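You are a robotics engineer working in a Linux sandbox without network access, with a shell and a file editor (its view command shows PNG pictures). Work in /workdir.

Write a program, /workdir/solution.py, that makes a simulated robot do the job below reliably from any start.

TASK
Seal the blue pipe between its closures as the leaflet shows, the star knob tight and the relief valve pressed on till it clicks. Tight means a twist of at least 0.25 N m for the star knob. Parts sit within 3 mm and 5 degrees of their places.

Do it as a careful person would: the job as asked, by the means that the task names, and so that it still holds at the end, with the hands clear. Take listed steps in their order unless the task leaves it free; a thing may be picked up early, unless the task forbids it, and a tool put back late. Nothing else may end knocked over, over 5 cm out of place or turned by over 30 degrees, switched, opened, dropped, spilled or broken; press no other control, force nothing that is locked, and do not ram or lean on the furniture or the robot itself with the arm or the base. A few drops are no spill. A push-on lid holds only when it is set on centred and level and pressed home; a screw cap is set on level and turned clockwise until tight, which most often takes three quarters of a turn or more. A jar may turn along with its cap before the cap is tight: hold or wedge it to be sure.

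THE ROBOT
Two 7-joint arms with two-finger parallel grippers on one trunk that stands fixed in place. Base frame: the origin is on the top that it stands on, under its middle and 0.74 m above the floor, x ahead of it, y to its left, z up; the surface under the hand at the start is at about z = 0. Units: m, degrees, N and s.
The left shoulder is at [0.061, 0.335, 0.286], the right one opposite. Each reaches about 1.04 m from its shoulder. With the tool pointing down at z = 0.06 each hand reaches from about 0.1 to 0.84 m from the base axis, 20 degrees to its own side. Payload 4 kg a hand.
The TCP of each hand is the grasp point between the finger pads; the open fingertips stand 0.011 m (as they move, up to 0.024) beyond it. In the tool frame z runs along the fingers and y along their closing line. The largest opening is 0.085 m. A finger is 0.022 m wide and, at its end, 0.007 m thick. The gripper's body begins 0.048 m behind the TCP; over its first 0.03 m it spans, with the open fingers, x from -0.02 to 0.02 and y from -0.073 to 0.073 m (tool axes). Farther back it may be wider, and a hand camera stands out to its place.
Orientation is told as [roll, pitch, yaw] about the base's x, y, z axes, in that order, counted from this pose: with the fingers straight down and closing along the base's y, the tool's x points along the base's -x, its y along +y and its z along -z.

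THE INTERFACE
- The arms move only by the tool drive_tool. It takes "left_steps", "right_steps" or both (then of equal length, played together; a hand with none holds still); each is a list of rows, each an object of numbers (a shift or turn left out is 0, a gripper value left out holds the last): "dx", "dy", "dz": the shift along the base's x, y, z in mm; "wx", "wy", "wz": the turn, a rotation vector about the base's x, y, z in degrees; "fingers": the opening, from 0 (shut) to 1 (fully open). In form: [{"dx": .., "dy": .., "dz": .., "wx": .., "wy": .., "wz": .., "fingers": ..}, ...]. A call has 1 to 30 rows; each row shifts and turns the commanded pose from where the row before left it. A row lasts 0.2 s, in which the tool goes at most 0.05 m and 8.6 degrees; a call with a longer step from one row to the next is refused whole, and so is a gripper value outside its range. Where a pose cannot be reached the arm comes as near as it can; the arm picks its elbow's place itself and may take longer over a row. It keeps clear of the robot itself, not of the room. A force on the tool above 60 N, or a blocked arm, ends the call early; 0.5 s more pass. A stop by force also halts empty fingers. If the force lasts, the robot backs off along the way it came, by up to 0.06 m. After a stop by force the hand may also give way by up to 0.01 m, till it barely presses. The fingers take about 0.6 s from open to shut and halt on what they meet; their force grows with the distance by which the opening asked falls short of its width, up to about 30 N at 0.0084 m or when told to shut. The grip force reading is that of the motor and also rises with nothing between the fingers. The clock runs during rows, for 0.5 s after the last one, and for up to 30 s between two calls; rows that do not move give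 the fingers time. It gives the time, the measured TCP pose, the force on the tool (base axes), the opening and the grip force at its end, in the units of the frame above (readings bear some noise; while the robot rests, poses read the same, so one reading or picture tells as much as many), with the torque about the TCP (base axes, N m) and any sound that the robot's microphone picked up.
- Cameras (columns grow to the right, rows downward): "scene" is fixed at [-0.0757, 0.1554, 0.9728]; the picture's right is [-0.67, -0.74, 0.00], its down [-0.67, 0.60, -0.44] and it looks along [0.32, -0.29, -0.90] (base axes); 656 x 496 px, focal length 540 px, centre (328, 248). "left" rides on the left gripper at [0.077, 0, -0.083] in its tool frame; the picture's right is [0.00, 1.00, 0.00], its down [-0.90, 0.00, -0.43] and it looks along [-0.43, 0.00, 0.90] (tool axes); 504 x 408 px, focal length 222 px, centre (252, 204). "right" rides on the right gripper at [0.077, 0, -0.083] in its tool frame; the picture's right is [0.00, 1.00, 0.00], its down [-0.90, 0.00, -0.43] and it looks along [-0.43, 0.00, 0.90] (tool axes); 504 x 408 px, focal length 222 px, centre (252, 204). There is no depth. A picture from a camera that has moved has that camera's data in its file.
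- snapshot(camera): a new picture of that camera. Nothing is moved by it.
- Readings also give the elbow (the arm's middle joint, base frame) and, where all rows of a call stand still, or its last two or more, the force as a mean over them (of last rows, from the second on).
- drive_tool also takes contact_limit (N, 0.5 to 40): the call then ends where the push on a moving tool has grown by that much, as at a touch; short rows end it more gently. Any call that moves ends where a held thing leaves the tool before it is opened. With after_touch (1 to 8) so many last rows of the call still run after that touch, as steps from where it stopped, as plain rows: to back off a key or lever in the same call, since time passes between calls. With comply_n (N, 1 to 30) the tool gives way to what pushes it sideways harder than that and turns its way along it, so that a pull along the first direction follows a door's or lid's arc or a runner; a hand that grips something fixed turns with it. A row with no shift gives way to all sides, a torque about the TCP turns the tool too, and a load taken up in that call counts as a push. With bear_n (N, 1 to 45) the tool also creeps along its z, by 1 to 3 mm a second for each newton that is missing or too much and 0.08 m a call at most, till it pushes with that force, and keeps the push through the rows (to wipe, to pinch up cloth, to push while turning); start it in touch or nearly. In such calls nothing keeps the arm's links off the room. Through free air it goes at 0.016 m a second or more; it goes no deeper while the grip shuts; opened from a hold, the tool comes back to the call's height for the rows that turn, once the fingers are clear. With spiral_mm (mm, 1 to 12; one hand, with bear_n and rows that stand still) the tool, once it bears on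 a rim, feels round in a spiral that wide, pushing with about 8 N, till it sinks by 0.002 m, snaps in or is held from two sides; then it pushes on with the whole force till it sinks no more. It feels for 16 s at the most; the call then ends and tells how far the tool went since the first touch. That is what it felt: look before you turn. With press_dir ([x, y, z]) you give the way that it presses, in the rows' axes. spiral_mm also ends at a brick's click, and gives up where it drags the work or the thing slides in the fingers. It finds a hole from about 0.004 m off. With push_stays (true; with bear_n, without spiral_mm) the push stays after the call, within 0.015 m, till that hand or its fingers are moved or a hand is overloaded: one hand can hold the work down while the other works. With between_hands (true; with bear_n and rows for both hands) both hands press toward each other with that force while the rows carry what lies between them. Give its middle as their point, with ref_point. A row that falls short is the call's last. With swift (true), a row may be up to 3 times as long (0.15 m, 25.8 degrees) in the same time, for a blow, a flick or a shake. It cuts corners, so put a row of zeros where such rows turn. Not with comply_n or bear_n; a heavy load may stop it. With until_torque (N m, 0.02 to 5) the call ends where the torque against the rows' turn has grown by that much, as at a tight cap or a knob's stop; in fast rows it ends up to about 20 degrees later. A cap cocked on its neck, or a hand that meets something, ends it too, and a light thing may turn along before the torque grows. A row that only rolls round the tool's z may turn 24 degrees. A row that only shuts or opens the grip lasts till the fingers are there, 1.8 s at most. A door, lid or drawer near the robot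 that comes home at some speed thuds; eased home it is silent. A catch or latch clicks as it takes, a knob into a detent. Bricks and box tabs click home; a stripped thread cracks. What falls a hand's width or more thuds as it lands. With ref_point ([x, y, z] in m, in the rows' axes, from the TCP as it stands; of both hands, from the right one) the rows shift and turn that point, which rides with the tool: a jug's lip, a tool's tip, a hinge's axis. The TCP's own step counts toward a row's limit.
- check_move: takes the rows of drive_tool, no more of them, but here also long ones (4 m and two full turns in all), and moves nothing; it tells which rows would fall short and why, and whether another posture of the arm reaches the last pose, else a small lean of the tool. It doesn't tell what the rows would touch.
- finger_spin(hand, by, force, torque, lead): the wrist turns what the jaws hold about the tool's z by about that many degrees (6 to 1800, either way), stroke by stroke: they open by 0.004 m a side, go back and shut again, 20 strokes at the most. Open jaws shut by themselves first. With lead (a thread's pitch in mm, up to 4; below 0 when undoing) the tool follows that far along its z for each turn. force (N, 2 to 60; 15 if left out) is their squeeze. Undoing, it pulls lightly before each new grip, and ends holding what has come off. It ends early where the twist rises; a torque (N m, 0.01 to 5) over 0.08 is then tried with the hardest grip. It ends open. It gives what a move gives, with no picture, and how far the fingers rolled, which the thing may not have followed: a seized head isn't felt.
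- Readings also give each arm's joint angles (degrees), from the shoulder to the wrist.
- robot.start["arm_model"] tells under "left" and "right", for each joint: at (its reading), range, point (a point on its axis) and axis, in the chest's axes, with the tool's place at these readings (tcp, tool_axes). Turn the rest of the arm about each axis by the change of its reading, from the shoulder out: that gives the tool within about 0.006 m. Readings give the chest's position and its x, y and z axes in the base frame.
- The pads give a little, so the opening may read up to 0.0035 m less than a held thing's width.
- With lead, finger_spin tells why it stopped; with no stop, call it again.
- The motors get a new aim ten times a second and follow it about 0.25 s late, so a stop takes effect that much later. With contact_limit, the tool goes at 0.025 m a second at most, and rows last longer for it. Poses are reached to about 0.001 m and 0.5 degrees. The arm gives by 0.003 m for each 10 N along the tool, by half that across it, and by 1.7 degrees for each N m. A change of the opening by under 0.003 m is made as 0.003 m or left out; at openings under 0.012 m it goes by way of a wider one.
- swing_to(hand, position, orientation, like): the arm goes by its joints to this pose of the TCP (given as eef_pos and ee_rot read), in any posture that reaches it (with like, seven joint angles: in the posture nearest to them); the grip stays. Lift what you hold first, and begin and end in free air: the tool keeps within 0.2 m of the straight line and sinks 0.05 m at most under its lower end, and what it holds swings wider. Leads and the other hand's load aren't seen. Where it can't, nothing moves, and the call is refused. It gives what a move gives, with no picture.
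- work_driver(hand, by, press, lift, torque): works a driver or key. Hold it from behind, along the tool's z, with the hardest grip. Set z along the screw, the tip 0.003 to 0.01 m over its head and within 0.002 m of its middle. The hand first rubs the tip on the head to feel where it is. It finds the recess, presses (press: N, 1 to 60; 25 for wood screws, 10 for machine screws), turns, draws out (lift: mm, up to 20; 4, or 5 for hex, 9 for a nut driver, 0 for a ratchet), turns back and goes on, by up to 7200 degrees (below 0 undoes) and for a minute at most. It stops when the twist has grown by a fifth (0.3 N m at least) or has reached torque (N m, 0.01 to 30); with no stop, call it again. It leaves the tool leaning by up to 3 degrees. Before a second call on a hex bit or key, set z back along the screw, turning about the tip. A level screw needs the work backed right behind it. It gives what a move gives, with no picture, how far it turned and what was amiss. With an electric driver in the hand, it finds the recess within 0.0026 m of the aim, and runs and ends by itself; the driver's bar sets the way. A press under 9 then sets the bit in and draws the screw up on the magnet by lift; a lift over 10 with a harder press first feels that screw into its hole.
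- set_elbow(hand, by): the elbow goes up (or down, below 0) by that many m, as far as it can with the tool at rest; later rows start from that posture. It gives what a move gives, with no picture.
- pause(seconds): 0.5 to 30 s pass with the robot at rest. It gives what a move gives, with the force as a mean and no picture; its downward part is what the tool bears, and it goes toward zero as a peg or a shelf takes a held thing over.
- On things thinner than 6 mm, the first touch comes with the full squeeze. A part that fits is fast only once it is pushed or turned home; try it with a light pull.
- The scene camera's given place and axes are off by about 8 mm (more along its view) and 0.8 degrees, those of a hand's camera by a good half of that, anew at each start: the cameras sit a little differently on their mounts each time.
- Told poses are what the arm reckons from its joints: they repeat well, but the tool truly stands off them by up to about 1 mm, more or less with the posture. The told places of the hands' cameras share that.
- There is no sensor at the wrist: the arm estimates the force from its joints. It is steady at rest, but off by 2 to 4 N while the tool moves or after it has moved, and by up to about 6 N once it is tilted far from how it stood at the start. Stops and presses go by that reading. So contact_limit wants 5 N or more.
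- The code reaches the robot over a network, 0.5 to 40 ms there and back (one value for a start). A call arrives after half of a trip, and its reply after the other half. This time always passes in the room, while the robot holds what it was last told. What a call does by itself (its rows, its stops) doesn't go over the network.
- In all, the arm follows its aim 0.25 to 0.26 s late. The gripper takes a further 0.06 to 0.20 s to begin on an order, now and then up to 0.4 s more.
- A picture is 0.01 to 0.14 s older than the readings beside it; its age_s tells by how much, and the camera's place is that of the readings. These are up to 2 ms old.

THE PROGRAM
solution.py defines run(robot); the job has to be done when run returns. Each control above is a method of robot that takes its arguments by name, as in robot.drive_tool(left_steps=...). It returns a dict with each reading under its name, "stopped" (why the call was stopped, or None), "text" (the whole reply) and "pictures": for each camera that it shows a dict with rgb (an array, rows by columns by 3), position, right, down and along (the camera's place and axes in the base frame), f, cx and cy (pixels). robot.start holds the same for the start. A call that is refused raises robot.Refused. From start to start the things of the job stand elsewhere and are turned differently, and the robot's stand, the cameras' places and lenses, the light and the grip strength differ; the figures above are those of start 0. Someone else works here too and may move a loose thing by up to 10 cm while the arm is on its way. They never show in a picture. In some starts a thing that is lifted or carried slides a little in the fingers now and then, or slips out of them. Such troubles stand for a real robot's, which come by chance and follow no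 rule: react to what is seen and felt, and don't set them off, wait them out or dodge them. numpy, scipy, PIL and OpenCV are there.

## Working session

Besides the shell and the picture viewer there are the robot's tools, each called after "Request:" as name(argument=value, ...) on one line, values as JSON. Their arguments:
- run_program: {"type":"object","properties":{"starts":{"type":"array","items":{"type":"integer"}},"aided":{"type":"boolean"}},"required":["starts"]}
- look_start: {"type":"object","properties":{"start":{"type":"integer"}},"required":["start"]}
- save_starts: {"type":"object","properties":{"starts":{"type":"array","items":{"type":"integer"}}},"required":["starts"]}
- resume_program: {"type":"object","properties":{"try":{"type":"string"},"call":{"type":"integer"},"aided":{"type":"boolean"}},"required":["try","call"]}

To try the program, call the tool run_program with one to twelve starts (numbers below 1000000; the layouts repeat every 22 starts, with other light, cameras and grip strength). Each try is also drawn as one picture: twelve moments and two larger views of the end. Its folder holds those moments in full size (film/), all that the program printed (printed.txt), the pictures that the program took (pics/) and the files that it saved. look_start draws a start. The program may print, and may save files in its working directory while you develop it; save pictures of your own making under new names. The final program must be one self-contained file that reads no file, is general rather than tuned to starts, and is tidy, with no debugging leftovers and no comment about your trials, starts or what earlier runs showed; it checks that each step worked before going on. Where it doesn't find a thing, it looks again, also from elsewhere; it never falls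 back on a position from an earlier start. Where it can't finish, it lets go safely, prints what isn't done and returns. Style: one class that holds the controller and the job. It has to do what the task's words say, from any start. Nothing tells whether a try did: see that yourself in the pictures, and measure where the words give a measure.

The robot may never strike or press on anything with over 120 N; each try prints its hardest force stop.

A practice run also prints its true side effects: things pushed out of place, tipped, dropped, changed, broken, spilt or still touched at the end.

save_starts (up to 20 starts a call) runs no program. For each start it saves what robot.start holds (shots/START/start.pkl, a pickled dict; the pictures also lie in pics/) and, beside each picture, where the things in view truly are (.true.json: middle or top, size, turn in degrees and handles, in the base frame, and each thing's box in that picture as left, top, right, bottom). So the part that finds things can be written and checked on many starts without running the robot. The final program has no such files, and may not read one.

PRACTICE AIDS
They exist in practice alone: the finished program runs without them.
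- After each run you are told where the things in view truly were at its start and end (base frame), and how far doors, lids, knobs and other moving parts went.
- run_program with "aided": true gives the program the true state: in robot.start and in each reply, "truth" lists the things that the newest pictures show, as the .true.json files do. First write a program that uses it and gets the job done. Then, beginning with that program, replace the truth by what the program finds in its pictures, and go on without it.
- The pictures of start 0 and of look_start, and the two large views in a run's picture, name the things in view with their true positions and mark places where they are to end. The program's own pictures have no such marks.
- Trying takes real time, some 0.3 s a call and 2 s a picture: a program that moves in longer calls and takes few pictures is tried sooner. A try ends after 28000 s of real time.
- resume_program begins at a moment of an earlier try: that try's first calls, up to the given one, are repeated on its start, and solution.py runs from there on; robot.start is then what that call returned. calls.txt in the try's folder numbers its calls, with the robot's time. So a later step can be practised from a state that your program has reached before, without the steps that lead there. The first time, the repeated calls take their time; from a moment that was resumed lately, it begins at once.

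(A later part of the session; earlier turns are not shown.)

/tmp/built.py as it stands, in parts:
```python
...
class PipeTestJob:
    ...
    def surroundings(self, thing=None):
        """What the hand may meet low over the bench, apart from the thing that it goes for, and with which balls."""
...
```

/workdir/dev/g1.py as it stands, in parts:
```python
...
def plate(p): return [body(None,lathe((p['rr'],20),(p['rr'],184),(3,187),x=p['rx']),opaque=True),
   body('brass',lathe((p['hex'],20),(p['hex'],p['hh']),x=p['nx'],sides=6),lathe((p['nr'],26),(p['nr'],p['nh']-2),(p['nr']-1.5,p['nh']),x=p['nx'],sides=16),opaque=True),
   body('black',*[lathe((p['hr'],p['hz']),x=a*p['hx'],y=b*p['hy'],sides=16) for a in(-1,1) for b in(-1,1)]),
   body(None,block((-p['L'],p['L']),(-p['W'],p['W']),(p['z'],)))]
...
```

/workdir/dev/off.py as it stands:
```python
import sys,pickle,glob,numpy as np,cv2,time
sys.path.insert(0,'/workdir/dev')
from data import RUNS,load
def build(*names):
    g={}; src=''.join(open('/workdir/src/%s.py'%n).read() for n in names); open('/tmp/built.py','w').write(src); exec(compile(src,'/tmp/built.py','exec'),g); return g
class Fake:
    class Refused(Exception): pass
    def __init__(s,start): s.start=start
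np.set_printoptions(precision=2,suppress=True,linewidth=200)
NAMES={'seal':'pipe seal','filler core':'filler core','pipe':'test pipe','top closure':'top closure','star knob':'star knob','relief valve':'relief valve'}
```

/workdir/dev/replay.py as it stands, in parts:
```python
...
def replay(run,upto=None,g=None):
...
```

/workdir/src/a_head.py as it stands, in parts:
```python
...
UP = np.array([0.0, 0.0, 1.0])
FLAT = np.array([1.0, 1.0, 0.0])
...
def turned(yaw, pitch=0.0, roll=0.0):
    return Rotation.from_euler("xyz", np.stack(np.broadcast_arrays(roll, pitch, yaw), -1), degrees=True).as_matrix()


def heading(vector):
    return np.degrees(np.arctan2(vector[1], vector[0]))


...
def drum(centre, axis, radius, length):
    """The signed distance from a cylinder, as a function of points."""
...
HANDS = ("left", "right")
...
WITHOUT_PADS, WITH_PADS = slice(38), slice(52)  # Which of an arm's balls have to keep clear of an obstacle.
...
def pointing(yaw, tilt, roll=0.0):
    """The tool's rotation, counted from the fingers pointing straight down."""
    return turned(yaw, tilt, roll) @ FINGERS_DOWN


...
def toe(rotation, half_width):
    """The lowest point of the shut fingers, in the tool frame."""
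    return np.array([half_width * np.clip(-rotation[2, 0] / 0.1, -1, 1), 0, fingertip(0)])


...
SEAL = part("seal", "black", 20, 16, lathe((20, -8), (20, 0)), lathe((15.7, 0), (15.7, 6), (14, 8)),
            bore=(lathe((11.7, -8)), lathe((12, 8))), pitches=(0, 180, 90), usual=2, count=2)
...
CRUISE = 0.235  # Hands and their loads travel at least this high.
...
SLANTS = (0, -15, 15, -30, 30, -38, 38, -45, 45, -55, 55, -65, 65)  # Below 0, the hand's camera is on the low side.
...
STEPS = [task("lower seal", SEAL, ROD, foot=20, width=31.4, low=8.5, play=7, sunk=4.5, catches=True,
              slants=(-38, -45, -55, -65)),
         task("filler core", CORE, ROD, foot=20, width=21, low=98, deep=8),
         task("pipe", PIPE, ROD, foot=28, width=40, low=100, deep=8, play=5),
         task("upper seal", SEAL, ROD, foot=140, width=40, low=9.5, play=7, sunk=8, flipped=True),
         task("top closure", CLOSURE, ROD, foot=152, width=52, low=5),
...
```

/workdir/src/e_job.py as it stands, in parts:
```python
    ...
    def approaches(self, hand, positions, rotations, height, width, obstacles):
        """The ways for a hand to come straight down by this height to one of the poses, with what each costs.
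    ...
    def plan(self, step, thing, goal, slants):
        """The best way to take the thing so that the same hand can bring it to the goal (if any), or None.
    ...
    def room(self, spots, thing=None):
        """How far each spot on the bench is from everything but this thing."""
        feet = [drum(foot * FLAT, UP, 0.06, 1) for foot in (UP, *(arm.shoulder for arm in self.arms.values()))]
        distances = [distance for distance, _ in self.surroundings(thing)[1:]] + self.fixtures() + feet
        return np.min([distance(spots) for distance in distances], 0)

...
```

```bash
cd /workdir; sed -n 300,600p src/e_job.py
```

```text
    def press_on(self, step):
        """Presses on the valve's cap with the shut fingers until it has clicked and is firmly down.

        The arm gives sideways under the load, which would cock the valve, so each small step steers back.
        """
        hand, rotation = self.hold.hand, self.rotation(self.hold.hand)
        tip = toe(rotation, PAD_HALF_WIDTH)
        cap = self.on_post(step.post, step.foot + step.kind.length)
        home = cap - rotation @ tip
        self.drive(hand, self.position(hand) * FLAT + (home[2] + 0.035) * UP)
        self.grip(hand, 0)
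        self.check_way(hand, home, 0, self.surroundings())
        self.settle(hand, home + 0.012 * UP, rotation)
        unloaded, shifts = self.upward_force(hand), []
        for _ in range(25):
            lack = cap - self.position(hand) - self.rotation(hand) @ tip
            if self.upward_force(hand) - unloaded > (20 if self.clicked else 38) or lack[2] > 0.004:
                break
            shifts.append(lack * FLAT - 0.002 * UP)
            self.drive(hand, self.position(hand) + shifts[-1])
        self.drive(hand, self.position(hand) - sum(shifts), stride=0.01)
        self.settle(hand, home + 0.035 * UP, rotation)
        self.grip(hand, FULL_OPENING)
        self.inspect(step)
        if not self.clicked or abs(lack[2]) > 0.004:
            raise Setback("the relief valve does not go home")

    # Putting a part aside

    def room(self, spots, thing=None):
        """How far each spot on the bench is from everything but this thing."""
        feet = [drum(foot * FLAT, UP, 0.06, 1) for foot in (UP, *(arm.shoulder for arm in self.arms.values()))]
        distances = [distance for distance, _ in self.surroundings(thing)[1:]] + self.fixtures() + feet
        return np.min([distance(spots) for distance in distances], 0)

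    def free_spots(self):
        """Spots between the arms' feet and the leaflet that have room around them, those near the plate first."""
        front = self.leaflet.centre + block((-210, 210), 0, 0) @ self.leaflet.turn.T
        corners = np.vstack([front] + [arm.shoulder * FLAT for arm in self.arms.values()])
        spots = self.random.dirichlet([0.6] * 4, 300) @ corners
        room = self.room(spots)
        middle = self.plate.centre if self.plate else corners.mean(0)
        order = np.argsort(np.linalg.norm(spots - middle, axis=1) - 2 * np.minimum(room, 0.1))
        chosen = []
        for spot in spots[order][room[order] > 0.06]:
            if all(np.linalg.norm(spot - other) > 0.07 for other in chosen):
                chosen.append(spot)
        return chosen

    def put_down(self, step, goal):
        """Stands or lays the held part on the bench."""
        hand = self.held.hand
        self.carry(step, goal)
        self.look(hand)
        rotation = righted(self.held, goal, self.rotation(hand))
        position = goal.centre - rotation @ self.held.centre
        self.check_way(hand, position, step.width + 0.012, self.surroundings())
        self.settle(hand, position + 0.025 * UP, rotation)
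        self.drive(hand, position - 0.001 * UP, rotation, stride=0.005, contact_limit=6)
        self.release(step)
        self.loose.append(Bag(kind=step.kind, centre=goal.centre, turn=goal.turn, error=0.003, credit=0.5, lead=0.15))
        self.look(hand)
        self.rise(hand)

    def nudge(self, step, thing):
        """Strokes a lying part toward free room with the shut fingertips. A slender one rolls, a short one tips."""
        kind, obstacles, options = step.kind, self.surroundings(thing), []
        top = unit(thing.turn @ step.turn[2] * FLAT)
        ways = np.cross(top, [UP, -UP]) if kind.slender else np.array([top, -top])
        way = ways[(np.minimum(self.room(thing.centre + 0.02 * ways, thing), 0.06) - 0.01 * ways @ top).argmax()]
        behind, stroke = (0.004, 0.022) if kind.slender else (0.027, 0.052)
        corners = kind.corners @ thing.turn.T
        crest = corners[corners[:, 2] > corners[:, 2].max() - 0.0015].mean(0)
        rotations = pointing(*(x.ravel() for x in np.meshgrid(heading(way) + np.arange(0, 360, 45), NUDGING_TILTS)))
        toes = np.array([rotation @ toe(rotation, 0.007) for rotation in rotations])
        for hand, along in product(HANDS, {0, 0.3 * kind.slender, -0.3 * kind.slender}):
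            above = crest + along * kind.length * top - behind * way + 0.01 * UP
            options += [Bag(hand=hand, above=above, **vars(option)) for option in
                        self.approaches(hand, thing.centre + above - toes, rotations, CRUISE, 0, obstacles)]
        if not options:
            raise Setback("no hand gets to the %s" % step.name)
        best = min(options, key=lambda option: option.cost + angle_between(option.rotation[:, 2], -UP) / 30)
        hand, rotation = best.hand, best.rotation
        self.clear_way(hand, best.path[[0, -1]], FULL_OPENING)
        self.grip(hand, FULL_OPENING)
        self.travel(hand, best.path[-1])
        for height, width in ((0.1, FULL_OPENING), (0, 0)):
            self.look(hand)
            thing = self.follow(thing)
            position = thing.centre + best.above - rotation @ toe(rotation, 0.007)
            self.grip(hand, width)
            self.check_way(hand, position + height * UP, width, obstacles)
            self.drive(hand, position + height * UP, rotation)
        for start in (position, position + stroke / 2 * way)[:1 + kind.slender]:
            self.check_way(hand, start + stroke * way, 0, obstacles)
            self.settle(hand, start, rotation)
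            self.drive(hand, start - 0.014 * UP, stride=0.002, contact_limit=5)
            self.drive(hand, self.position(hand) - 0.002 * UP)
            self.drive(hand, self.position(hand) + stroke * way, stride=0.002)
            self.drive(hand, self.position(hand) + 0.012 * UP, stride=0.003)
        self.loose.remove(thing)
        self.search_around = thing.centre
        self.drive(hand, position + 0.03 * UP)
        self.rise(hand)
        self.grip(hand, FULL_OPENING)
        self.look(hand)

    def relay(self, step, thing):
        """Moves a part that no hand can take straight to its place, if possible to where one can."""
        lying, options = lies(thing.turn) and step.kind.slender, []
        slants, turns = (LYING_SLANTS, turned(np.arange(0, 360, 30), 90)) if lying else (SLANTS, [step.turn])
        for spot in self.free_spots()[:12] if self.plan(step, thing, None, slants) else ():
            for goal in (on_spot(step.kind, spot, turn) for turn in turns):
                plan = self.plan(step, thing, goal, slants)
                if plan:
                    onward = self.plan(step, goal, self.place(step), step.slants)
                    cost = 2 * onward.cost if onward else 100 + 10 * self.random.random()
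                    options.append(Bag(cost=plan.cost + cost, plan=plan, goal=goal, onward=onward))
            if any(option.onward for option in options):
                break
        if options:
            best = min(options, key=lambda option: option.cost)
            self.take(step, best.plan)
            self.put_down(step, best.goal)
        elif lies(thing.turn):
            self.nudge(step, thing)
        else:
            raise Setback("no hand can take the %s" % step.name)

    def put_aside(self):
        """Gets rid of the held part without dropping it."""
        step, hand = self.held.step, self.held.hand
        turns = [step.turn, *turned(np.arange(0, 360, 60), 90)][:7 if step.kind.slender else 1]
        for turn, spot in product(turns, self.free_spots()):
            goal = on_spot(step.kind, spot, turn)
            if self.deliveries(step, self.held, goal, self.surroundings()):
                self.put_down(step, goal)
                return
        self.drive(hand, self.position(hand) - self.foot_height() * UP, contact_limit=6)
        self.release(step)
        self.rise(hand)

    # Turning a part over

    def meet(self, offset, facing):
        """Brings the hand with the part over a free spot, and the other hand a little way in front of it.

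        The offset and the facing tell the first hand's pose in the other one's tool frame once both have the part.
        """
        giver, taker, count = self.held.hand, OTHER[self.held.hand], 12000
        below = self.free_spots() or [self.position(giver) * FLAT]
        spots = self.random.choice(below, count) + self.random.uniform(0.28, 0.5, (count, 1)) * UP
        rotations = Rotation.random(count, self.random).as_matrix()
        giving, index = self.postures(self.arms[giver], spots + rotations @ offset, rotations @ facing)
        free = self.airway(giver, giving)[:, :-1].min(1) > 0.025
        taking, pair = self.postures(self.arms[taker], spots[index[free]], rotations[index[free]])
        giving, index = giving[free][pair], index[free][pair]
        paths, room = self.track(self.arms[taker], taking, -STANDOFF * rotations[index, :, 2])
        gaps = np.minimum(*(self.airway(taker, paths[:, end])[:, :-1].min(1) for end in (0, -1)))
        taking, ways = paths[:, -1], []
        costs = (np.abs(giving - self.joints(giver)) + np.abs(taking - self.joints(taker))) @ LEVERS
        costs += 5 * spots[index, 2] - 2 * room + 3 * np.exp(-gaps / 0.04)
        for i in np.flatnonzero((gaps > 0.025) & (room > 0.1)):
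            centres, radii = self.balls(giver, giving[[i]], self.width(giver))
            if self.apart(*self.balls(taker, taking[[i]], self.width(taker)), centres[0], radii).min() > 0.025:
                ways.append(i)
        for i in sorted(ways, key=lambda i: costs[i])[:20:5]:
            with suppress(NoWay):
                self.clear_way(giver, np.linspace(self.joints(giver), giving[i], 4), FULL_OPENING)
                self.travel(giver, giving[i])
                self.travel(taker, taking[i])
                return
        raise Setback("the hands have no room to meet")

    def hand_over(self, step):
        """Passes the held part to the other hand, which takes it from the opposite side and crosswise."""
        held, giver, taker = self.held, self.held.hand, OTHER[self.held.hand]
        hold = hold_for(step, taker, 0)
        facing = hold.turn @ turned(-heading(held.turn[1])) @ held.turn.T
        offset = hold.centre + 0.001 * UP - facing @ held.centre
        self.grip(taker, step.width + 0.018)
        self.meet(offset, facing)
        rotation = self.rotation(giver) @ facing.T
        position = self.position(giver) - rotation @ offset
        try:
            self.settle(taker, position - 0.03 * rotation[:, 2], rotation)
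            if self.drive(taker, position, rotation, stride=0.005, contact_limit=8):
                raise Setback(self.state["stopped"])
            self.settle(taker, position, rotation)
            self.close_on(step, hold, position + rotation @ (offset + facing @ held.centre))
            self.grip(giver, held.step.width + 0.018)
        finally:
            self.drive(taker, position - STANDOFF * rotation[:, 2], rotation, stride=0.01)

    def turn_over(self, step, things):
        """Takes a part that rests upside down and stands it on the bench the right way up."""
        plans = [self.plan(inverted(step), thing, None, SLANTS) for thing in things]
        if not any(plans):
            raise Setback("no hand can take the %s" % step.name)
        self.take(inverted(step), min(filter(None, plans), key=lambda plan: plan.cost))
        self.hand_over(step)
        self.put_aside()

    # The job

    def fetch(self, step):
        """Finds the step's part and takes it, by way of another spot if need be."""
        self.survey([step.kind])
        things = self.believed(step.kind)
        if not (things and self.plate and self.leaflet):
            raise Setback("the %s, the base plate or the leaflet is not to be found" % step.name)
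        handy = [thing for thing in things if step.kind.alike or thing.turn[2] @ step.turn[2] > -0.5]
        plans = [self.plan(step, thing, self.place(step), step.slants) for thing in handy]
        if any(plans):
            self.take(step, min(filter(None, plans), key=lambda plan: plan.cost))
        elif handy:
            self.relay(step, handy[self.failures % len(handy)])
        else:
            self.turn_over(step, things)

    def assemble(self, step):
        """Does whatever is left to do of a step."""
        for _ in range(3):
            if not self.held and step not in self.seated:
                self.fetch(step)
        if self.held:
            self.survey([])
            if not self.plate:
                raise Setback("the base plate is not to be found")
            self.carry(step, self.place(step))
        elif step not in self.seated:
            raise Setback("no hand can take the %s to its place" % step.name)
        self.seat(step)
        if step.kind is KNOB:
            self.tighten(step)
        if step.kind is VALVE:
            self.press_on(step)
        self.rise(self.hold.hand)

    def recover(self, step, giving_up=False):
        """Frees the empty hands, lifts both and doubts what was seen of the step's part.

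        A held part that has twice given trouble is put down to be taken anew.
        """
        for hand in HANDS:
            if self.width(hand) < 0.055 and not (self.held and self.held.hand == hand):
                self.grip(hand, 0.058)
            self.rise(hand)
        self.look("scene")
        for thing in self.believed(step.kind):
            thing.error = max(thing.error, 0.005)
        if self.held:
            self.held.setbacks += 1
            if giving_up or self.held.setbacks > 1:
                self.put_aside()

    def attempt(self, action, *arguments):
        """Tells whether the action got through."""
        try:
            action(*arguments)
        except (Setback, self.robot.Refused) as setback:
            print("Setback:", setback)
            return False
        return True

    def run(self):
        """Takes the steps in their order, each one again after a setback, until all are done or one keeps failing."""
        for camera in ("scene", *HANDS):
            self.look(camera, self.robot.start["pictures"][camera])
        for hand in HANDS:
            self.attempt(self.rise, hand)
        self.attempt(self.survey, [step.kind for step in STEPS])
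        left = list(STEPS)
        while left and self.failures < 8:
            if self.attempt(self.assemble, left[0]):
                left, self.failures = left[1:], 0
            else:
                self.failures += 1
                self.attempt(self.recover, left[0])
        if left:
            self.attempt(self.recover, left[0], True)
            print("Not done:", ", ".join(step.name for step in left))
        else:
            self.attempt(self.make_way, self.hold.hand, self.on_post(ROD, ROD.top)[None], 0.05)
            print("The pipe is sealed, the star knob is tight and the relief valve is on.")


def run(robot):
    PipeTestJob(robot).run()
```

```bash
cd /workdir; cat dev/replay.py; cat dev/z_lean.py; cat dev/u5.py; cat dev/scenes.py | head -50; ls runs | tail -12
```

```text
from off import *
def replay(run,upto=None,g=None):
    L=pickle.load(open(run+'/log.pkl','rb')); fs=sorted(glob.glob(run+'/pics/*.png'))
    fs=[run+'/pics/000_%s.png'%c for c in('scene','left','right')]+[f for f in fs if '/000_' not in f]
    assert len(fs)==len(L['log']),(len(fs),len(L['log']))
    job=g['PipeTestJob'](Fake(L['start'])); Bag=g['Bag']
    for e,f in zip(L['log'],fs):
        e['file']=f; e['pic']['rgb']=cv2.imread(f)[...,::-1].copy(); job.state=e['state']; job.seated=g['STEPS'][:e['seated']]
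        h=e['held']
        job.held=h and Bag(hand=h['hand'],centre=h['centre'],turn=h['turn'],step=g['STEPS'][e['seated']],kind=g['STEPS'][e['seated']].kind,width=job.width(h['hand']))
        if h: job.loose=[t for t in job.loose if not(t.kind is job.held.kind and np.linalg.norm((t.centre-job.position(h['hand']))[:2])<.04)]
        v=job.look(e['cam'],e['pic'])
        yield job,e,v
        if e['n']==upto: return

# ---- test: lean each short part on the plate's edge; skip tightening
_DONE=set(); _G=np.random.default_rng(1)
_old_fetch=PipeTestJob.fetch
def _tr(s,step,what): print('  TRUTH',what,[(x['name'],x['centre'],x.get('tilt')) for x in _LOG[-1]['truth'] or [] if x['name']==_NAMES[step.kind.name]])
def _fetch(s,step):
    if step.name not in _DONE and not step.kind.slender:
        _DONE.add(step.name); s.survey([step.kind]); G=np.random.default_rng([int(abs(s.plate.centre).sum()*1e3),STEPS.index(step)])
        things=[t for t in s.believed(step.kind) if t.turn[2]@step.turn[2]>.9]
        if things:
            flip=G.random()<.4
            if flip: s.take(step,s.plan(step,things[0],None,SLANTS)); s.hand_over(inverted(step))
            st=inverted(step) if flip else step
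            for _ in range(30):
                out=G.uniform(.002,.009)*(1 if step.kind is not CLOSURE else 1.6); sg=G.choice([-1,1])
                local=(G.uniform(-.07,.07),sg*(.045+out),PLATE_TOP) if G.random()<.7 else (sg*(.08+out),G.uniform(-.035,.035),PLATE_TOP)
                goal=on_spot(step.kind,s.plate.centre+s.plate.turn@local,st.turn)
                if np.linalg.norm((goal.centre-s.on_post(ROD,0))[:2])<.055 or np.linalg.norm((goal.centre-s.on_post(NIPPLE,0))[:2])<.04: continue
                if flip:
                    if not s.deliveries(st,s.held,goal,s.surroundings()): continue
                else:
                    plan=s.plan(step,things[0],goal,SLANTS)
                    if not plan: continue
                    s.take(step,plan)
                s.fallen.append(step.kind); s.put_down(st,goal); s.loose=[t for t in s.loose if np.linalg.norm(t.centre-goal.centre)>.04]; s.search_around=goal.centre; break
            else: print('  TRUTH no way to lean it')
        if s.held: s.put_aside()
        s.survey([step.kind]); _tr(s,step,'leaning'); print('  TRUTH seen',[((1000*t.centre).round(),round(angle_between(t.turn[:,2],UP)),round(t.credit,2)) for t in s.believed(step.kind)])
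    _old_fetch(s,step)
PipeTestJob.fetch=_fetch
def _tighten(s,step): raise SystemExit
PipeTestJob.tighten=_tighten
_run2=_run
def _run(robot):
    try: _run2(robot)
    except SystemExit: print('TEST COMPLETE')
from u2 import *
C=[(5,15),(5,42),(12,4),(12,29),(12,39),(17,36),(17,42),(17,45),(17,46),(2,1),(2,21)]
def all_cases():
    for n,i in C:
        for j,c in enumerate(cases(n,12)):
            if j==i: yield (n,i),*c; break
    job=scene(g,12); job.loose=[t for t in job.loose if t.kind is not SEAL]
    t=on_spot(SEAL,np.array([-.016,.123,0]),turned(0,180)); t.error=.002; job.loose.append(t); yield (56,0),job,0,STEPS[3],t
if __name__=='__main__':
  for c,job,k,st,thing in all_cases():
    out=[]
    # smaller opening
    old=job.approaches
    for less in (.008,.012):
        job.approaches=lambda h,p,r,ht,w,o:old(h,p,r,ht,w-less,o)
        out.append(any(job.plan(st,thing,None,[s]) for s in SLANTS))
    job.approaches=old
    # side push
    obstacles=job.surroundings(thing)+[(drum(thing.centre,UP,st.kind.radius-.002,st.kind.length),WITH_PADS)]; res=[]
    for a in range(0,360,30):
        way=turned(a)[:,0]; gain=job.room(thing.centre+np.linspace(.01,.05,5)[:,None]*way,thing)
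        if gain.min()<st.kind.radius: continue
        rot=pointing(*(x.ravel() for x in np.meshgrid(a+np.arange(0,360,30),(0,-20,20,-35,35,-50,50))))
        toes=np.array([r@toe(r,.011) for r in rot]); n=0
        for hand in HANDS:
            n+=len(job.approaches(hand,thing.centre*FLAT-way*(st.kind.radius+.015)+.004*UP-toes,rot,CRUISE,0,obstacles))
        if n:
            t2=Bag(**vars(thing)); t2.centre=thing.centre+.04*way; job.loose=[t2 if t is thing else t for t in job.loose]
            res.append((a,n,round(1000*gain[-1]),any(job.plan(st,t2,None,[s]) for s in SLANTS))); job.loose=[thing if t is t2 else t for t in job.loose]
    rot=pointing(*(x.ravel() for x in np.meshgrid(np.arange(0,360,15),(0,-20,20,-35,35,-50,50)))); toes=np.array([r@toe(r,.007) for r in rot])
    top=sum(len(job.approaches(hand,thing.centre+st.kind.length/2*UP-toes,rot,CRUISE,0,job.surroundings(thing))) for hand in HANDS)
    print(c,st.name,(1000*thing.centre).round(),out,'top',top,res,flush=True)
from off import *
from replay import replay
import os,re
def make():
    g=build('a_head','b_robot','c_see','d_move','e_job'); out={}
    for d in sorted(glob.glob('../runs/0[1-3]*_start*'))[::-1]:
        n=int(d.split('start')[1])%22
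        if n in out or not os.path.exists(d+'/log.pkl'): continue
        try:
            for job,e,v in replay(d,12,g):
                if job.plate and job.leaflet and len(job.loose)>=8 and max(t.error for t in job.loose)<.006 or e['held']: break
        except Exception as x: print(d,x); continue
        if len(job.loose)<8 or e['held']: print(d,len(job.loose)); continue
        B=lambda b,*k:{x:getattr(b,x) for x in k}
        out[n]=dict(start=job.robot.start,state=job.state,plate=B(job.plate,'centre','turn','error'),leaflet=B(job.leaflet,'centre','turn','error'),wall=B(job.wall,'centre','turn'),
            loose=[dict(name=t.kind.name,**B(t,'centre','turn','error','credit','lead')) for t in job.loose])
        print(n,d,len(job.loose),flush=True)
    pickle.dump(out,open('scenes.pkl','wb'))
def scene(g,n):
    s=pickle.load(open('/workdir/dev/scenes.pkl','rb'))[n]; Bag=g['Bag']; job=g['PipeTestJob'](Fake(s['start'])); job.state=s['state']
    job.plate,job.leaflet,job.wall=(Bag(**s[k]) for k in('plate','leaflet','wall'))
    K={k.name:k for k in g['PARTS']}
    job.loose=[Bag(kind=K[t.pop('name')],**t) for t in s['loose']]
    for t in job.loose: t.error=min(t.error,.0025)
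    for m in job.mounts.values(): m.origin=np.array([.077,0,-.083]); m.axes=np.array([[0,1,0],[-.9,0,-.43],[-.43,0,.9]])
    return job
if __name__=='__main__': make()
037_start62
037_start64
037_start66
037_start73
038_start56
038_start73
039_start1
039_start13
039_start3
039_start56
039_start73
039_start9
```

```bash
cd /workdir; cat dev/z_debug.py dev/inject.py dev/z_drop.py; cat dev/ed.py; cat dev/show.sh
```

```text
# ---- debug
import time as _time
np.set_printoptions(precision=1, suppress=True, linewidth=200)
_NAMES={'seal':'pipe seal','filler core':'filler core','pipe':'test pipe','top closure':'top closure','star knob':'star knob','relief valve':'relief valve'}
import pickle as _pickle
_LOG=[]
def _wrap(name, after=None, before=None):
    old=getattr(PipeTestJob,name)
    def new(s,*a,**k):
        if before: before(s,*a,**k)
        try: r=old(s,*a,**k)
        except Setback:
            if name=='call': after(s,None,*a,**k)
            raise
        if after: after(s,r,*a,**k)
        return r
    setattr(PipeTestJob,name,new)
def _call(s,r,control,**k):
    st=s.state; hand=k.get('hand') or ('left' if 'left_steps' in k else 'right')
    snd=[l for l in st['text'].split('\n') if not any(l.startswith(x) for x in('left_','right_','chest','time_s','left joints','right joints'))]
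    rows=k.get(hand+'_steps'); what=control if not rows else 'drive %dx%s %s'%(len(rows),{a:round(b,2) for a,b in rows[0].items() if abs(b)>.005 or a=='fingers'},{a:b for a,b in k.items() if 'steps' not in a} or '')
    dev=' dev%.0f'%np.abs(np.array(k['like'])-st[hand+'_joint angles']).max() if 'like' in k else ''
    print('   %6.1f %s %s%s ->'%(st['time_s'],hand[0],what,dev),1000*s.position(hand),st[hand+'_ee_rot'],'F',st[hand+'_contact_force'],'w',round(1000*s.width(hand),1),st[hand+'_grip_force'],snd or '')
_wrap('call',_call)
_n=[0]; _V=[0]
def _err(c,name):
    T=[x for x in _LOG[-1]['truth'] or [] if x['name']==name]
    if not T: return ''
    x=min(T,key=lambda x:np.linalg.norm(c-x['centre'])); return ' e%s'%(1000*(c-x['centre']))+(' T%d'%x['tilt'] if x.get('tilt',0)%180 else '')
def _look(s,camera,picture=None):
    truth=s.robot.start.get('truth')
    if picture is None:
        r=s.robot.snapshot(camera=camera); picture=r['pictures'][camera]; truth=r.get('truth'); _n[0]+=1
    import copy
    _LOG.append(dict(cam=camera,n=_n[0],state={k:v for k,v in s.state.items() if k not in('pictures','truth','arm_model')},pic={k:v for k,v in picture.items() if k!='rgb'},truth=truth,
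        held=s.held and dict(kind=s.held.kind.name,hand=s.held.hand,centre=s.held.centre,turn=s.held.turn,tc=s.held.centre,tt=s.held.turn),seated=len(s.seated),plate=s.plate and (s.plate.centre,s.plate.turn)))
    t=_time.process_time(); v=_old_look(s,camera,picture); out=[]
    if camera in HANDS: _LOG[-1]['mount']=(s.mounts[camera].origin,s.mounts[camera].axes)
    err=_err
    if v.plate: out.append('plate q%.2f s%.2f u%.1f %s yaw%.1f%s'%(v.plate.quality,v.plate.shown,1000*v.plate.error,1000*v.plate.centre[:2],heading(v.plate.turn[:,0]),err(v.plate.centre+.0935*UP,'bottom closure')))
    else: out.append('noplate %s'%[(round(float(g.quality),2),round(g.shown,2)) for g in v.guesses])
    if s.held and s.held.hand==camera:
        h=s.held; out.append('HELD q%s s%.2f d%s r%s%s'%([round(float(x),2) for x in np.reshape([x.quality for x in v.tries],(7,-1)).max(1)],v.held.shown,1000*(v.hold.centre-v.hold.old.centre),np.degrees(np.cross(v.hold.old.turn[:,2],v.hold.turn[:,2])),err(s.position(camera)+s.rotation(camera)@v.hold.centre,_NAMES[h.kind.name]))+(' ADOPT' if h.centre is v.hold.centre else '')+' now'+err(s.position(camera)+s.rotation(camera)@h.centre,_NAMES[h.kind.name]))
    print('   LOOK %d %s %.1fs'%(_n[0],camera,_time.process_time()-t),' | '.join(out))
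    if not s.held: print('        ',' | '.join('%s%s%s p%d q%.2f l%.2f u%.1f%s'%('*' if getattr(x,'view',0) is v else '',x.kind.name.split()[-1],(1000*x.centre[:2]).round(),angle_between(x.turn[:,2],UP),x.credit,x.lead,1000*x.error,err(x.centre,_NAMES.get(x.kind.name)) if getattr(x,'view',0) is v else '') for x in s.loose))
    _V[0]=v
    return v
_old_look=PipeTestJob.look; PipeTestJob.look=_look
def _plan(s,r,step,thing,goal,*a):
    if not hasattr(thing,"error") or not goal or goal.centre[2]<step.foot or not hasattr(goal,"turn") or hasattr(goal,"kind"): return
    print('  PLAN',step.name,1000*thing.centre,'none' if not r else '%s cost %.2f pick %.2f drop %.2f tilt %.0f slant %.0f'%(r.hold.hand,r.cost,r.pick.cost,r.drop.cost,angle_between(r.pick.rotation[:,2],-UP),angle_between(r.drop.rotation[:,2],-UP)),r and np.degrees(r.pick.path[0]))
_wrap('plan',_plan)
_wrap('assemble',before=lambda s,step:print('STEP',step.name,s.state['time_s']))
_wrap('lower',lambda s,r,step,*a:print('      foot %.1f (rest %.1f)'%(1000*s.foot_height(),1000*step.rest)))
_wrap('settle',lambda s,r,hand,*a:print('      joints',np.degrees(s.joints(hand))))
_wrap('inspect',lambda s,r,step,*a:print('      SEAT %s foot %.1f (rest %.1f, home %.1f) q%.2f s%.2f'%(step.name,1000*r.foot,1000*step.rest,1000*step.foot,r.quality,r.shown),1000*(r.centre-s.place(step).centre)[:2],'tilt %.0f'%angle_between(r.turn[:,2],step.turn[:,2]),_err(r.centre,_NAMES[step.kind.name])))
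_run=run
def run(robot):
    try: _run(robot)
    finally: _pickle.dump(dict(log=_LOG,start={k:v for k,v in robot.start.items() if k!='pictures'}),open('log.pkl','wb'))
s=open('/workdir/solution.py').read()
def after(a,b):
    global s
    assert s.count(a)==1,a
    s=s.replace(a,a+b)
after('''        best = max(guesses, key=lambda guess: guess.quality * guess.shown ** 0.5, default=None)
''','''        view.guesses, view.plate = guesses, best if best and best.quality * best.shown ** 0.5 > 0.36 else None
''')
after('''        centre, turn = (found.centre - found.turn @ pivot - tcp) @ tool, tool.T @ found.turn
''','''        view.held, view.tries, view.hold = found, tries, Bag(centre=centre, turn=turn, old=Bag(**vars(held)))
''')
open('/workdir/solution.py','w').write(s+open('/workdir/dev/z_debug.py').read())

# ---- test: let go of parts in mid-air
_DROP={}
_SEED=1; _P=.4
def _init(s,r,robot):
    g=np.random.default_rng([_SEED,int(abs(s.position('left')).sum()*1e4)])
    for st in STEPS:
        if g.random()<_P: _DROP[st.name]=(g.choice(['lift','lift','way','post']),g.random(3))
    print('DROPS',_DROP)
_wrap('__init__',_init)
def _letgo(s,mode):
    h=s.held
    if h and _DROP.get(h.step.name,[0])[0]==mode:
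        r=_DROP.pop(h.step.name)[1]
        if mode=='post': s.drive(h.hand,s.position(h.hand)+0.05*(r-.5)*FLAT-0.03*r[2]*UP)
        print('LETGO',h.step.name,mode,1000*s.foot_height())
        s.call('drive_tool',**{h.hand+'_steps':[{'fingers':(h.width+0.006)/0.085},{},{},{}]})
_old_rise=PipeTestJob.rise
def _rise(s,hand):
    h=s.held
    if h and h.hand==hand and _DROP.get(h.step.name,[0])[0]=='lift':
        s.drive(hand,s.position(hand)+(0.05+0.15*_DROP[h.step.name][1][0])*UP); _letgo(s,'lift')
    _old_rise(s,hand)
PipeTestJob.rise=_rise
_old_swing=PipeTestJob.swing
def _swing(s,hand,a,b):
    h=s.held
    if h and h.hand==hand and _DROP.get(h.step.name,[0])[0]=='way':
        _old_swing(s,hand,a,(a+b)/2); _letgo(s,'way')
    _old_swing(s,hand,a,b)
PipeTestJob.swing=_swing
_wrap('carry',lambda s,r,*a:_letgo(s,'post'))
def _truth(s,r,*a):
    print('  TRUTH',[(x['name'],x['centre'],x.get('tilt')) for x in _LOG[-1]['truth'] or [] if s.fallen and x['name']==_NAMES[s.fallen[-1].name]])
_wrap('recover',_truth)
import glob
def sub(a,b):
    fs=[f for f in glob.glob('/workdir/src/*.py') if a in open(f).read()]
    assert len(fs)==1,(a,fs)
    s=open(fs[0]).read(); assert s.count(a)==1,(a,s.count(a)); open(fs[0],'w').write(s.replace(a,b))
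def between(a,b,new):
    fs=[f for f in glob.glob('/workdir/src/*.py') if a in open(f).read()]
    assert len(fs)==1,(a,fs)
    s=open(fs[0]).read(); i=s.index(a); j=s.index(b,i); open(fs[0],'w').write(s[:i]+new+s[j:])
#!/bin/bash
# show.sh run from-time to-time [width]
r=$(ls -d /workdir/runs/*${1}* | tail -1); echo $r
grep -v '^         [* ]*[a-z]\|joints \[' $r/printed.txt | sed "s/'//g; s/stopped in row \([0-9]*\) ([a-z ]*): the force on the tool changed by as much as was asked; the commanded pose now lies on the row.*got/TOUCH \1/; s/  */ /g" | awk -v a="${2:-0}" -v b="${3:-1e9}" '$1+0>0{t=$1+0} t>=a&&t<=b' | cut -c1-${4:-230}
```

```bash
cd /workdir; cat dev/u2.py dev/off.py; grep -h "Setback\|STEP\|PLAN\|TRUTH" runs/039_start73/printed.txt | cut -c1-220 | head -40
```

```text
from off import *
from scenes import scene
g=build('a_head','b_robot','c_see','d_move','e_job'); globals().update({k:v for k,v in g.items() if k[0]!='_'})
def cases(n,count,seed=0):
    rnd=np.random.default_rng([n,seed])
    for k in (0,3,4,5):
        for _ in range(count):
            job=scene(g,n); st=STEPS[k]
            for s in STEPS[:k+1]:
                t=max((t for t in job.loose if t.kind is s.kind),key=lambda t:t.turn[2,2]*s.turn[2,2]); job.loose.remove(t)
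            job.seated=STEPS[:k]
            while 1:
                p=(t.centre+rnd.random()**2*(job.on_post(ROD,0)-t.centre)+rnd.normal(size=3)*.04)*FLAT
                if p[0]>-.08 and job.room(p[None]+.008*UP)[0]>st.kind.radius: break
            turn=turned(rnd.random()*360,180*(rnd.random()<.5))
            thing=on_spot(st.kind,p,turn); thing.error=.002; job.loose.append(thing)
            yield job,k,(st if turn[2,2]*st.turn[2,2]>0 else inverted(st)),thing
if __name__=='__main__':
    ns=sorted(pickle.load(open('scenes.pkl','rb')))[int(sys.argv[1])::2]; out=[]
    for n in ns:
        for i,(job,k,st,thing) in enumerate(cases(n,12)):
            ok=any(job.plan(st,thing,None,[s]) for s in SLANTS); why=''
            if not ok:
                L=job.loose; job.loose=[thing]; why='loose' if any(job.plan(st,thing,None,[s]) for s in SLANTS) else 'fixed'; job.loose=L
                print(n,i,STEPS[k].name,st is STEPS[k],(1000*thing.centre).round(),why,'room',round(1000*job.room(thing.centre[None],thing)[0]),flush=True)
            out.append((n,i,k,ok,why))
    pickle.dump(out,open('/tmp/u2_%s.pkl'%sys.argv[1],'wb'))
    print(len(out),sum(not o[3] for o in out))
import sys,pickle,glob,numpy as np,cv2,time
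sys.path.insert(0,'/workdir/dev')
from data import RUNS,load
def build(*names):
    g={}; src=''.join(open('/workdir/src/%s.py'%n).read() for n in names); open('/tmp/built.py','w').write(src); exec(compile(src,'/tmp/built.py','exec'),g); return g
class Fake:
    class Refused(Exception): pass
    def __init__(s,start): s.start=start
np.set_printoptions(precision=2,suppress=True,linewidth=200)
NAMES={'seal':'pipe seal','filler core':'filler core','pipe':'test pipe','top closure':'top closure','star knob':'star knob','relief valve':'relief valve'}
STEP lower seal 27.6
Setback: the seal is not where it was
STEP lower seal 51.8
  PLAN lower seal [ 81.9 -42.1   8. ] none None
Setback: no hand can take the lower seal
STEP lower seal 79.6
  PLAN lower seal [ 82.3 -43.3   8. ] none None
Setback: no hand can take the lower seal
STEP lower seal 91.4
  PLAN lower seal [ 82.6 -42.6   8. ] none None
Setback: no hand can take the lower seal
STEP lower seal 103.8
  PLAN lower seal [ 81.  -42.8   8. ] none None
Setback: no hand can take the lower seal
STEP lower seal 121.0
  PLAN lower seal [ 81.5 -43.2   8. ] none None
Setback: no hand can take the lower seal
STEP lower seal 126.7
  PLAN lower seal [ 81.9 -43.2   8. ] none None
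Setback: no hand can take the lower seal
STEP lower seal 136.8
  PLAN lower seal [ 81.7 -43.2   8. ] none None
Setback: no hand can take the lower seal
```

```bash
cd /workdir; ls runs/039_start73 runs/039_start73/pics | head -70; cat > dev/v1.py <<'E'
from off import *
from replay import replay
g=build('a_head','b_robot','c_see','d_move','e_job'); globals().update({k:v for k,v in g.items() if k[0]!='_'})
for job,e,v in replay('../runs/039_start73',None,g): pass
print([(t.kind.name,(1000*t.centre).round(),round(1000*t.error,1)) for t in job.loose], job.plate.centre, heading(job.plate.turn[:,0]))
thing=min((t for t in job.loose if t.kind is SEAL),key=lambda t:np.linalg.norm(t.centre-(.082,-.043,0)))
st=STEPS[0]; job.failures=2
print(any(job.plan(st,thing,None,[s]) for s in SLANTS))
L=job.loose
for o in L:
    if o is not thing and np.linalg.norm(o.centre-thing.centre)<.2:
        job.loose=[t for t in L if t is not o]; print(o.kind.name,[s for s in SLANTS if job.plan(st,thing,None,[s])])
job.loose=L
obstacles=job.surroundings(thing)+[(drum(thing.centre,UP,st.kind.radius-.002,st.kind.length),WITH_PADS)]
for a in range(0,360,30):
    way=turned(a)[:,0]; gain=job.room(thing.centre+np.linspace(.0,.05,6)[:,None]*way,thing)
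    rot=pointing(*(x.ravel() for x in np.meshgrid(a+np.arange(0,360,30),(0,-20,20,-35,35,-50,50))))
    toes=np.array([r@toe(r,.011) for r in rot]); n=0
    for hand in HANDS:
        n+=len(job.approaches(hand,thing.centre*FLAT-way*(st.kind.radius+.015)+.004*UP-toes,rot,CRUISE,0,obstacles))
    print(a,(1000*gain).round(),n)
E
cd dev; python3 v1.py
```

```text
runs/039_start73:
calls.txt
film
film.png
log.pkl
pics
printed.txt
solution.py

runs/039_start73/pics:
000_left.json
000_left.png
000_right.json
000_right.png
000_scene.json
000_scene.png
005_left.json
005_left.png
008_left.json
008_left.png
009_scene.json
009_scene.png
011_left.json
011_left.png
012_scene.json
012_scene.png
018_left.json
018_left.png
019_scene.json
019_scene.png
028_left.json
028_left.png
030_left.json
030_left.png
034_left.json
034_left.png
036_left.json
036_left.png
040_scene.json
040_scene.png
043_left.json
043_left.png
050_left.json
050_left.png
051_scene.json
051_scene.png
055_right.json
055_right.png
056_scene.json
056_scene.png
057_scene.json
057_scene.png
061_left.json
061_left.png
062_scene.json
062_scene.png
064_left.json
064_left.png
067_left.json
067_left.png
068_scene.json
068_scene.png
075_left.json
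075_left.png
076_scene.json
076_scene.png
078_left.json
078_left.png
079_scene.json
079_scene.png
[('star knob', array([ 268., -274.,   11.]), np.float64(2.6)), ('seal', array([   8., -227.,    8.]), np.float64(1.7)), ('top closure', array([  59., -439.,   10.]), np.float64(2.5)), ('pipe', array([174., -46.,  60.]), np.float64(2.5)), ('seal', array([ 82., -43.,   8.]), np.float64(2.3)), ('relief valve', array([ 197., -394.,   11.]), np.float64(2.0)), ('peg', array([192.,  59.,   4.]), np.float64(1.6)), ('filler core', array([192.,  59.,  65.]), np.float64(1.4))] [ 0.16 -0.2   0.  ] -90.94658573084392
False
seal []
pipe []
peg []
filler core []
0 [32. 41. 50. 40. 30. 20.] 0
30 [32. 38. 44. 46. 39. 34.] 0
60 [32. 33. 35. 38. 42. 47.] 13
90 [32. 28. 25. 23. 22. 22.] 8
120 [32. 24. 16.  9.  2. -3.] 3
150 [ 32.  22.  12.   2.  -8. -18.] 0
180 [32. 24. 15.  7. -0. -6.] 0
210 [32. 27. 23. 21. 19. 18.] 0
240 [32. 33. 34. 36. 39. 43.] 0
270 [32. 37. 43. 45. 35. 32.] 0
300 [32. 41. 50. 49. 41. 32.] 0
330 [32. 42. 52. 45. 38. 31.] 0
```

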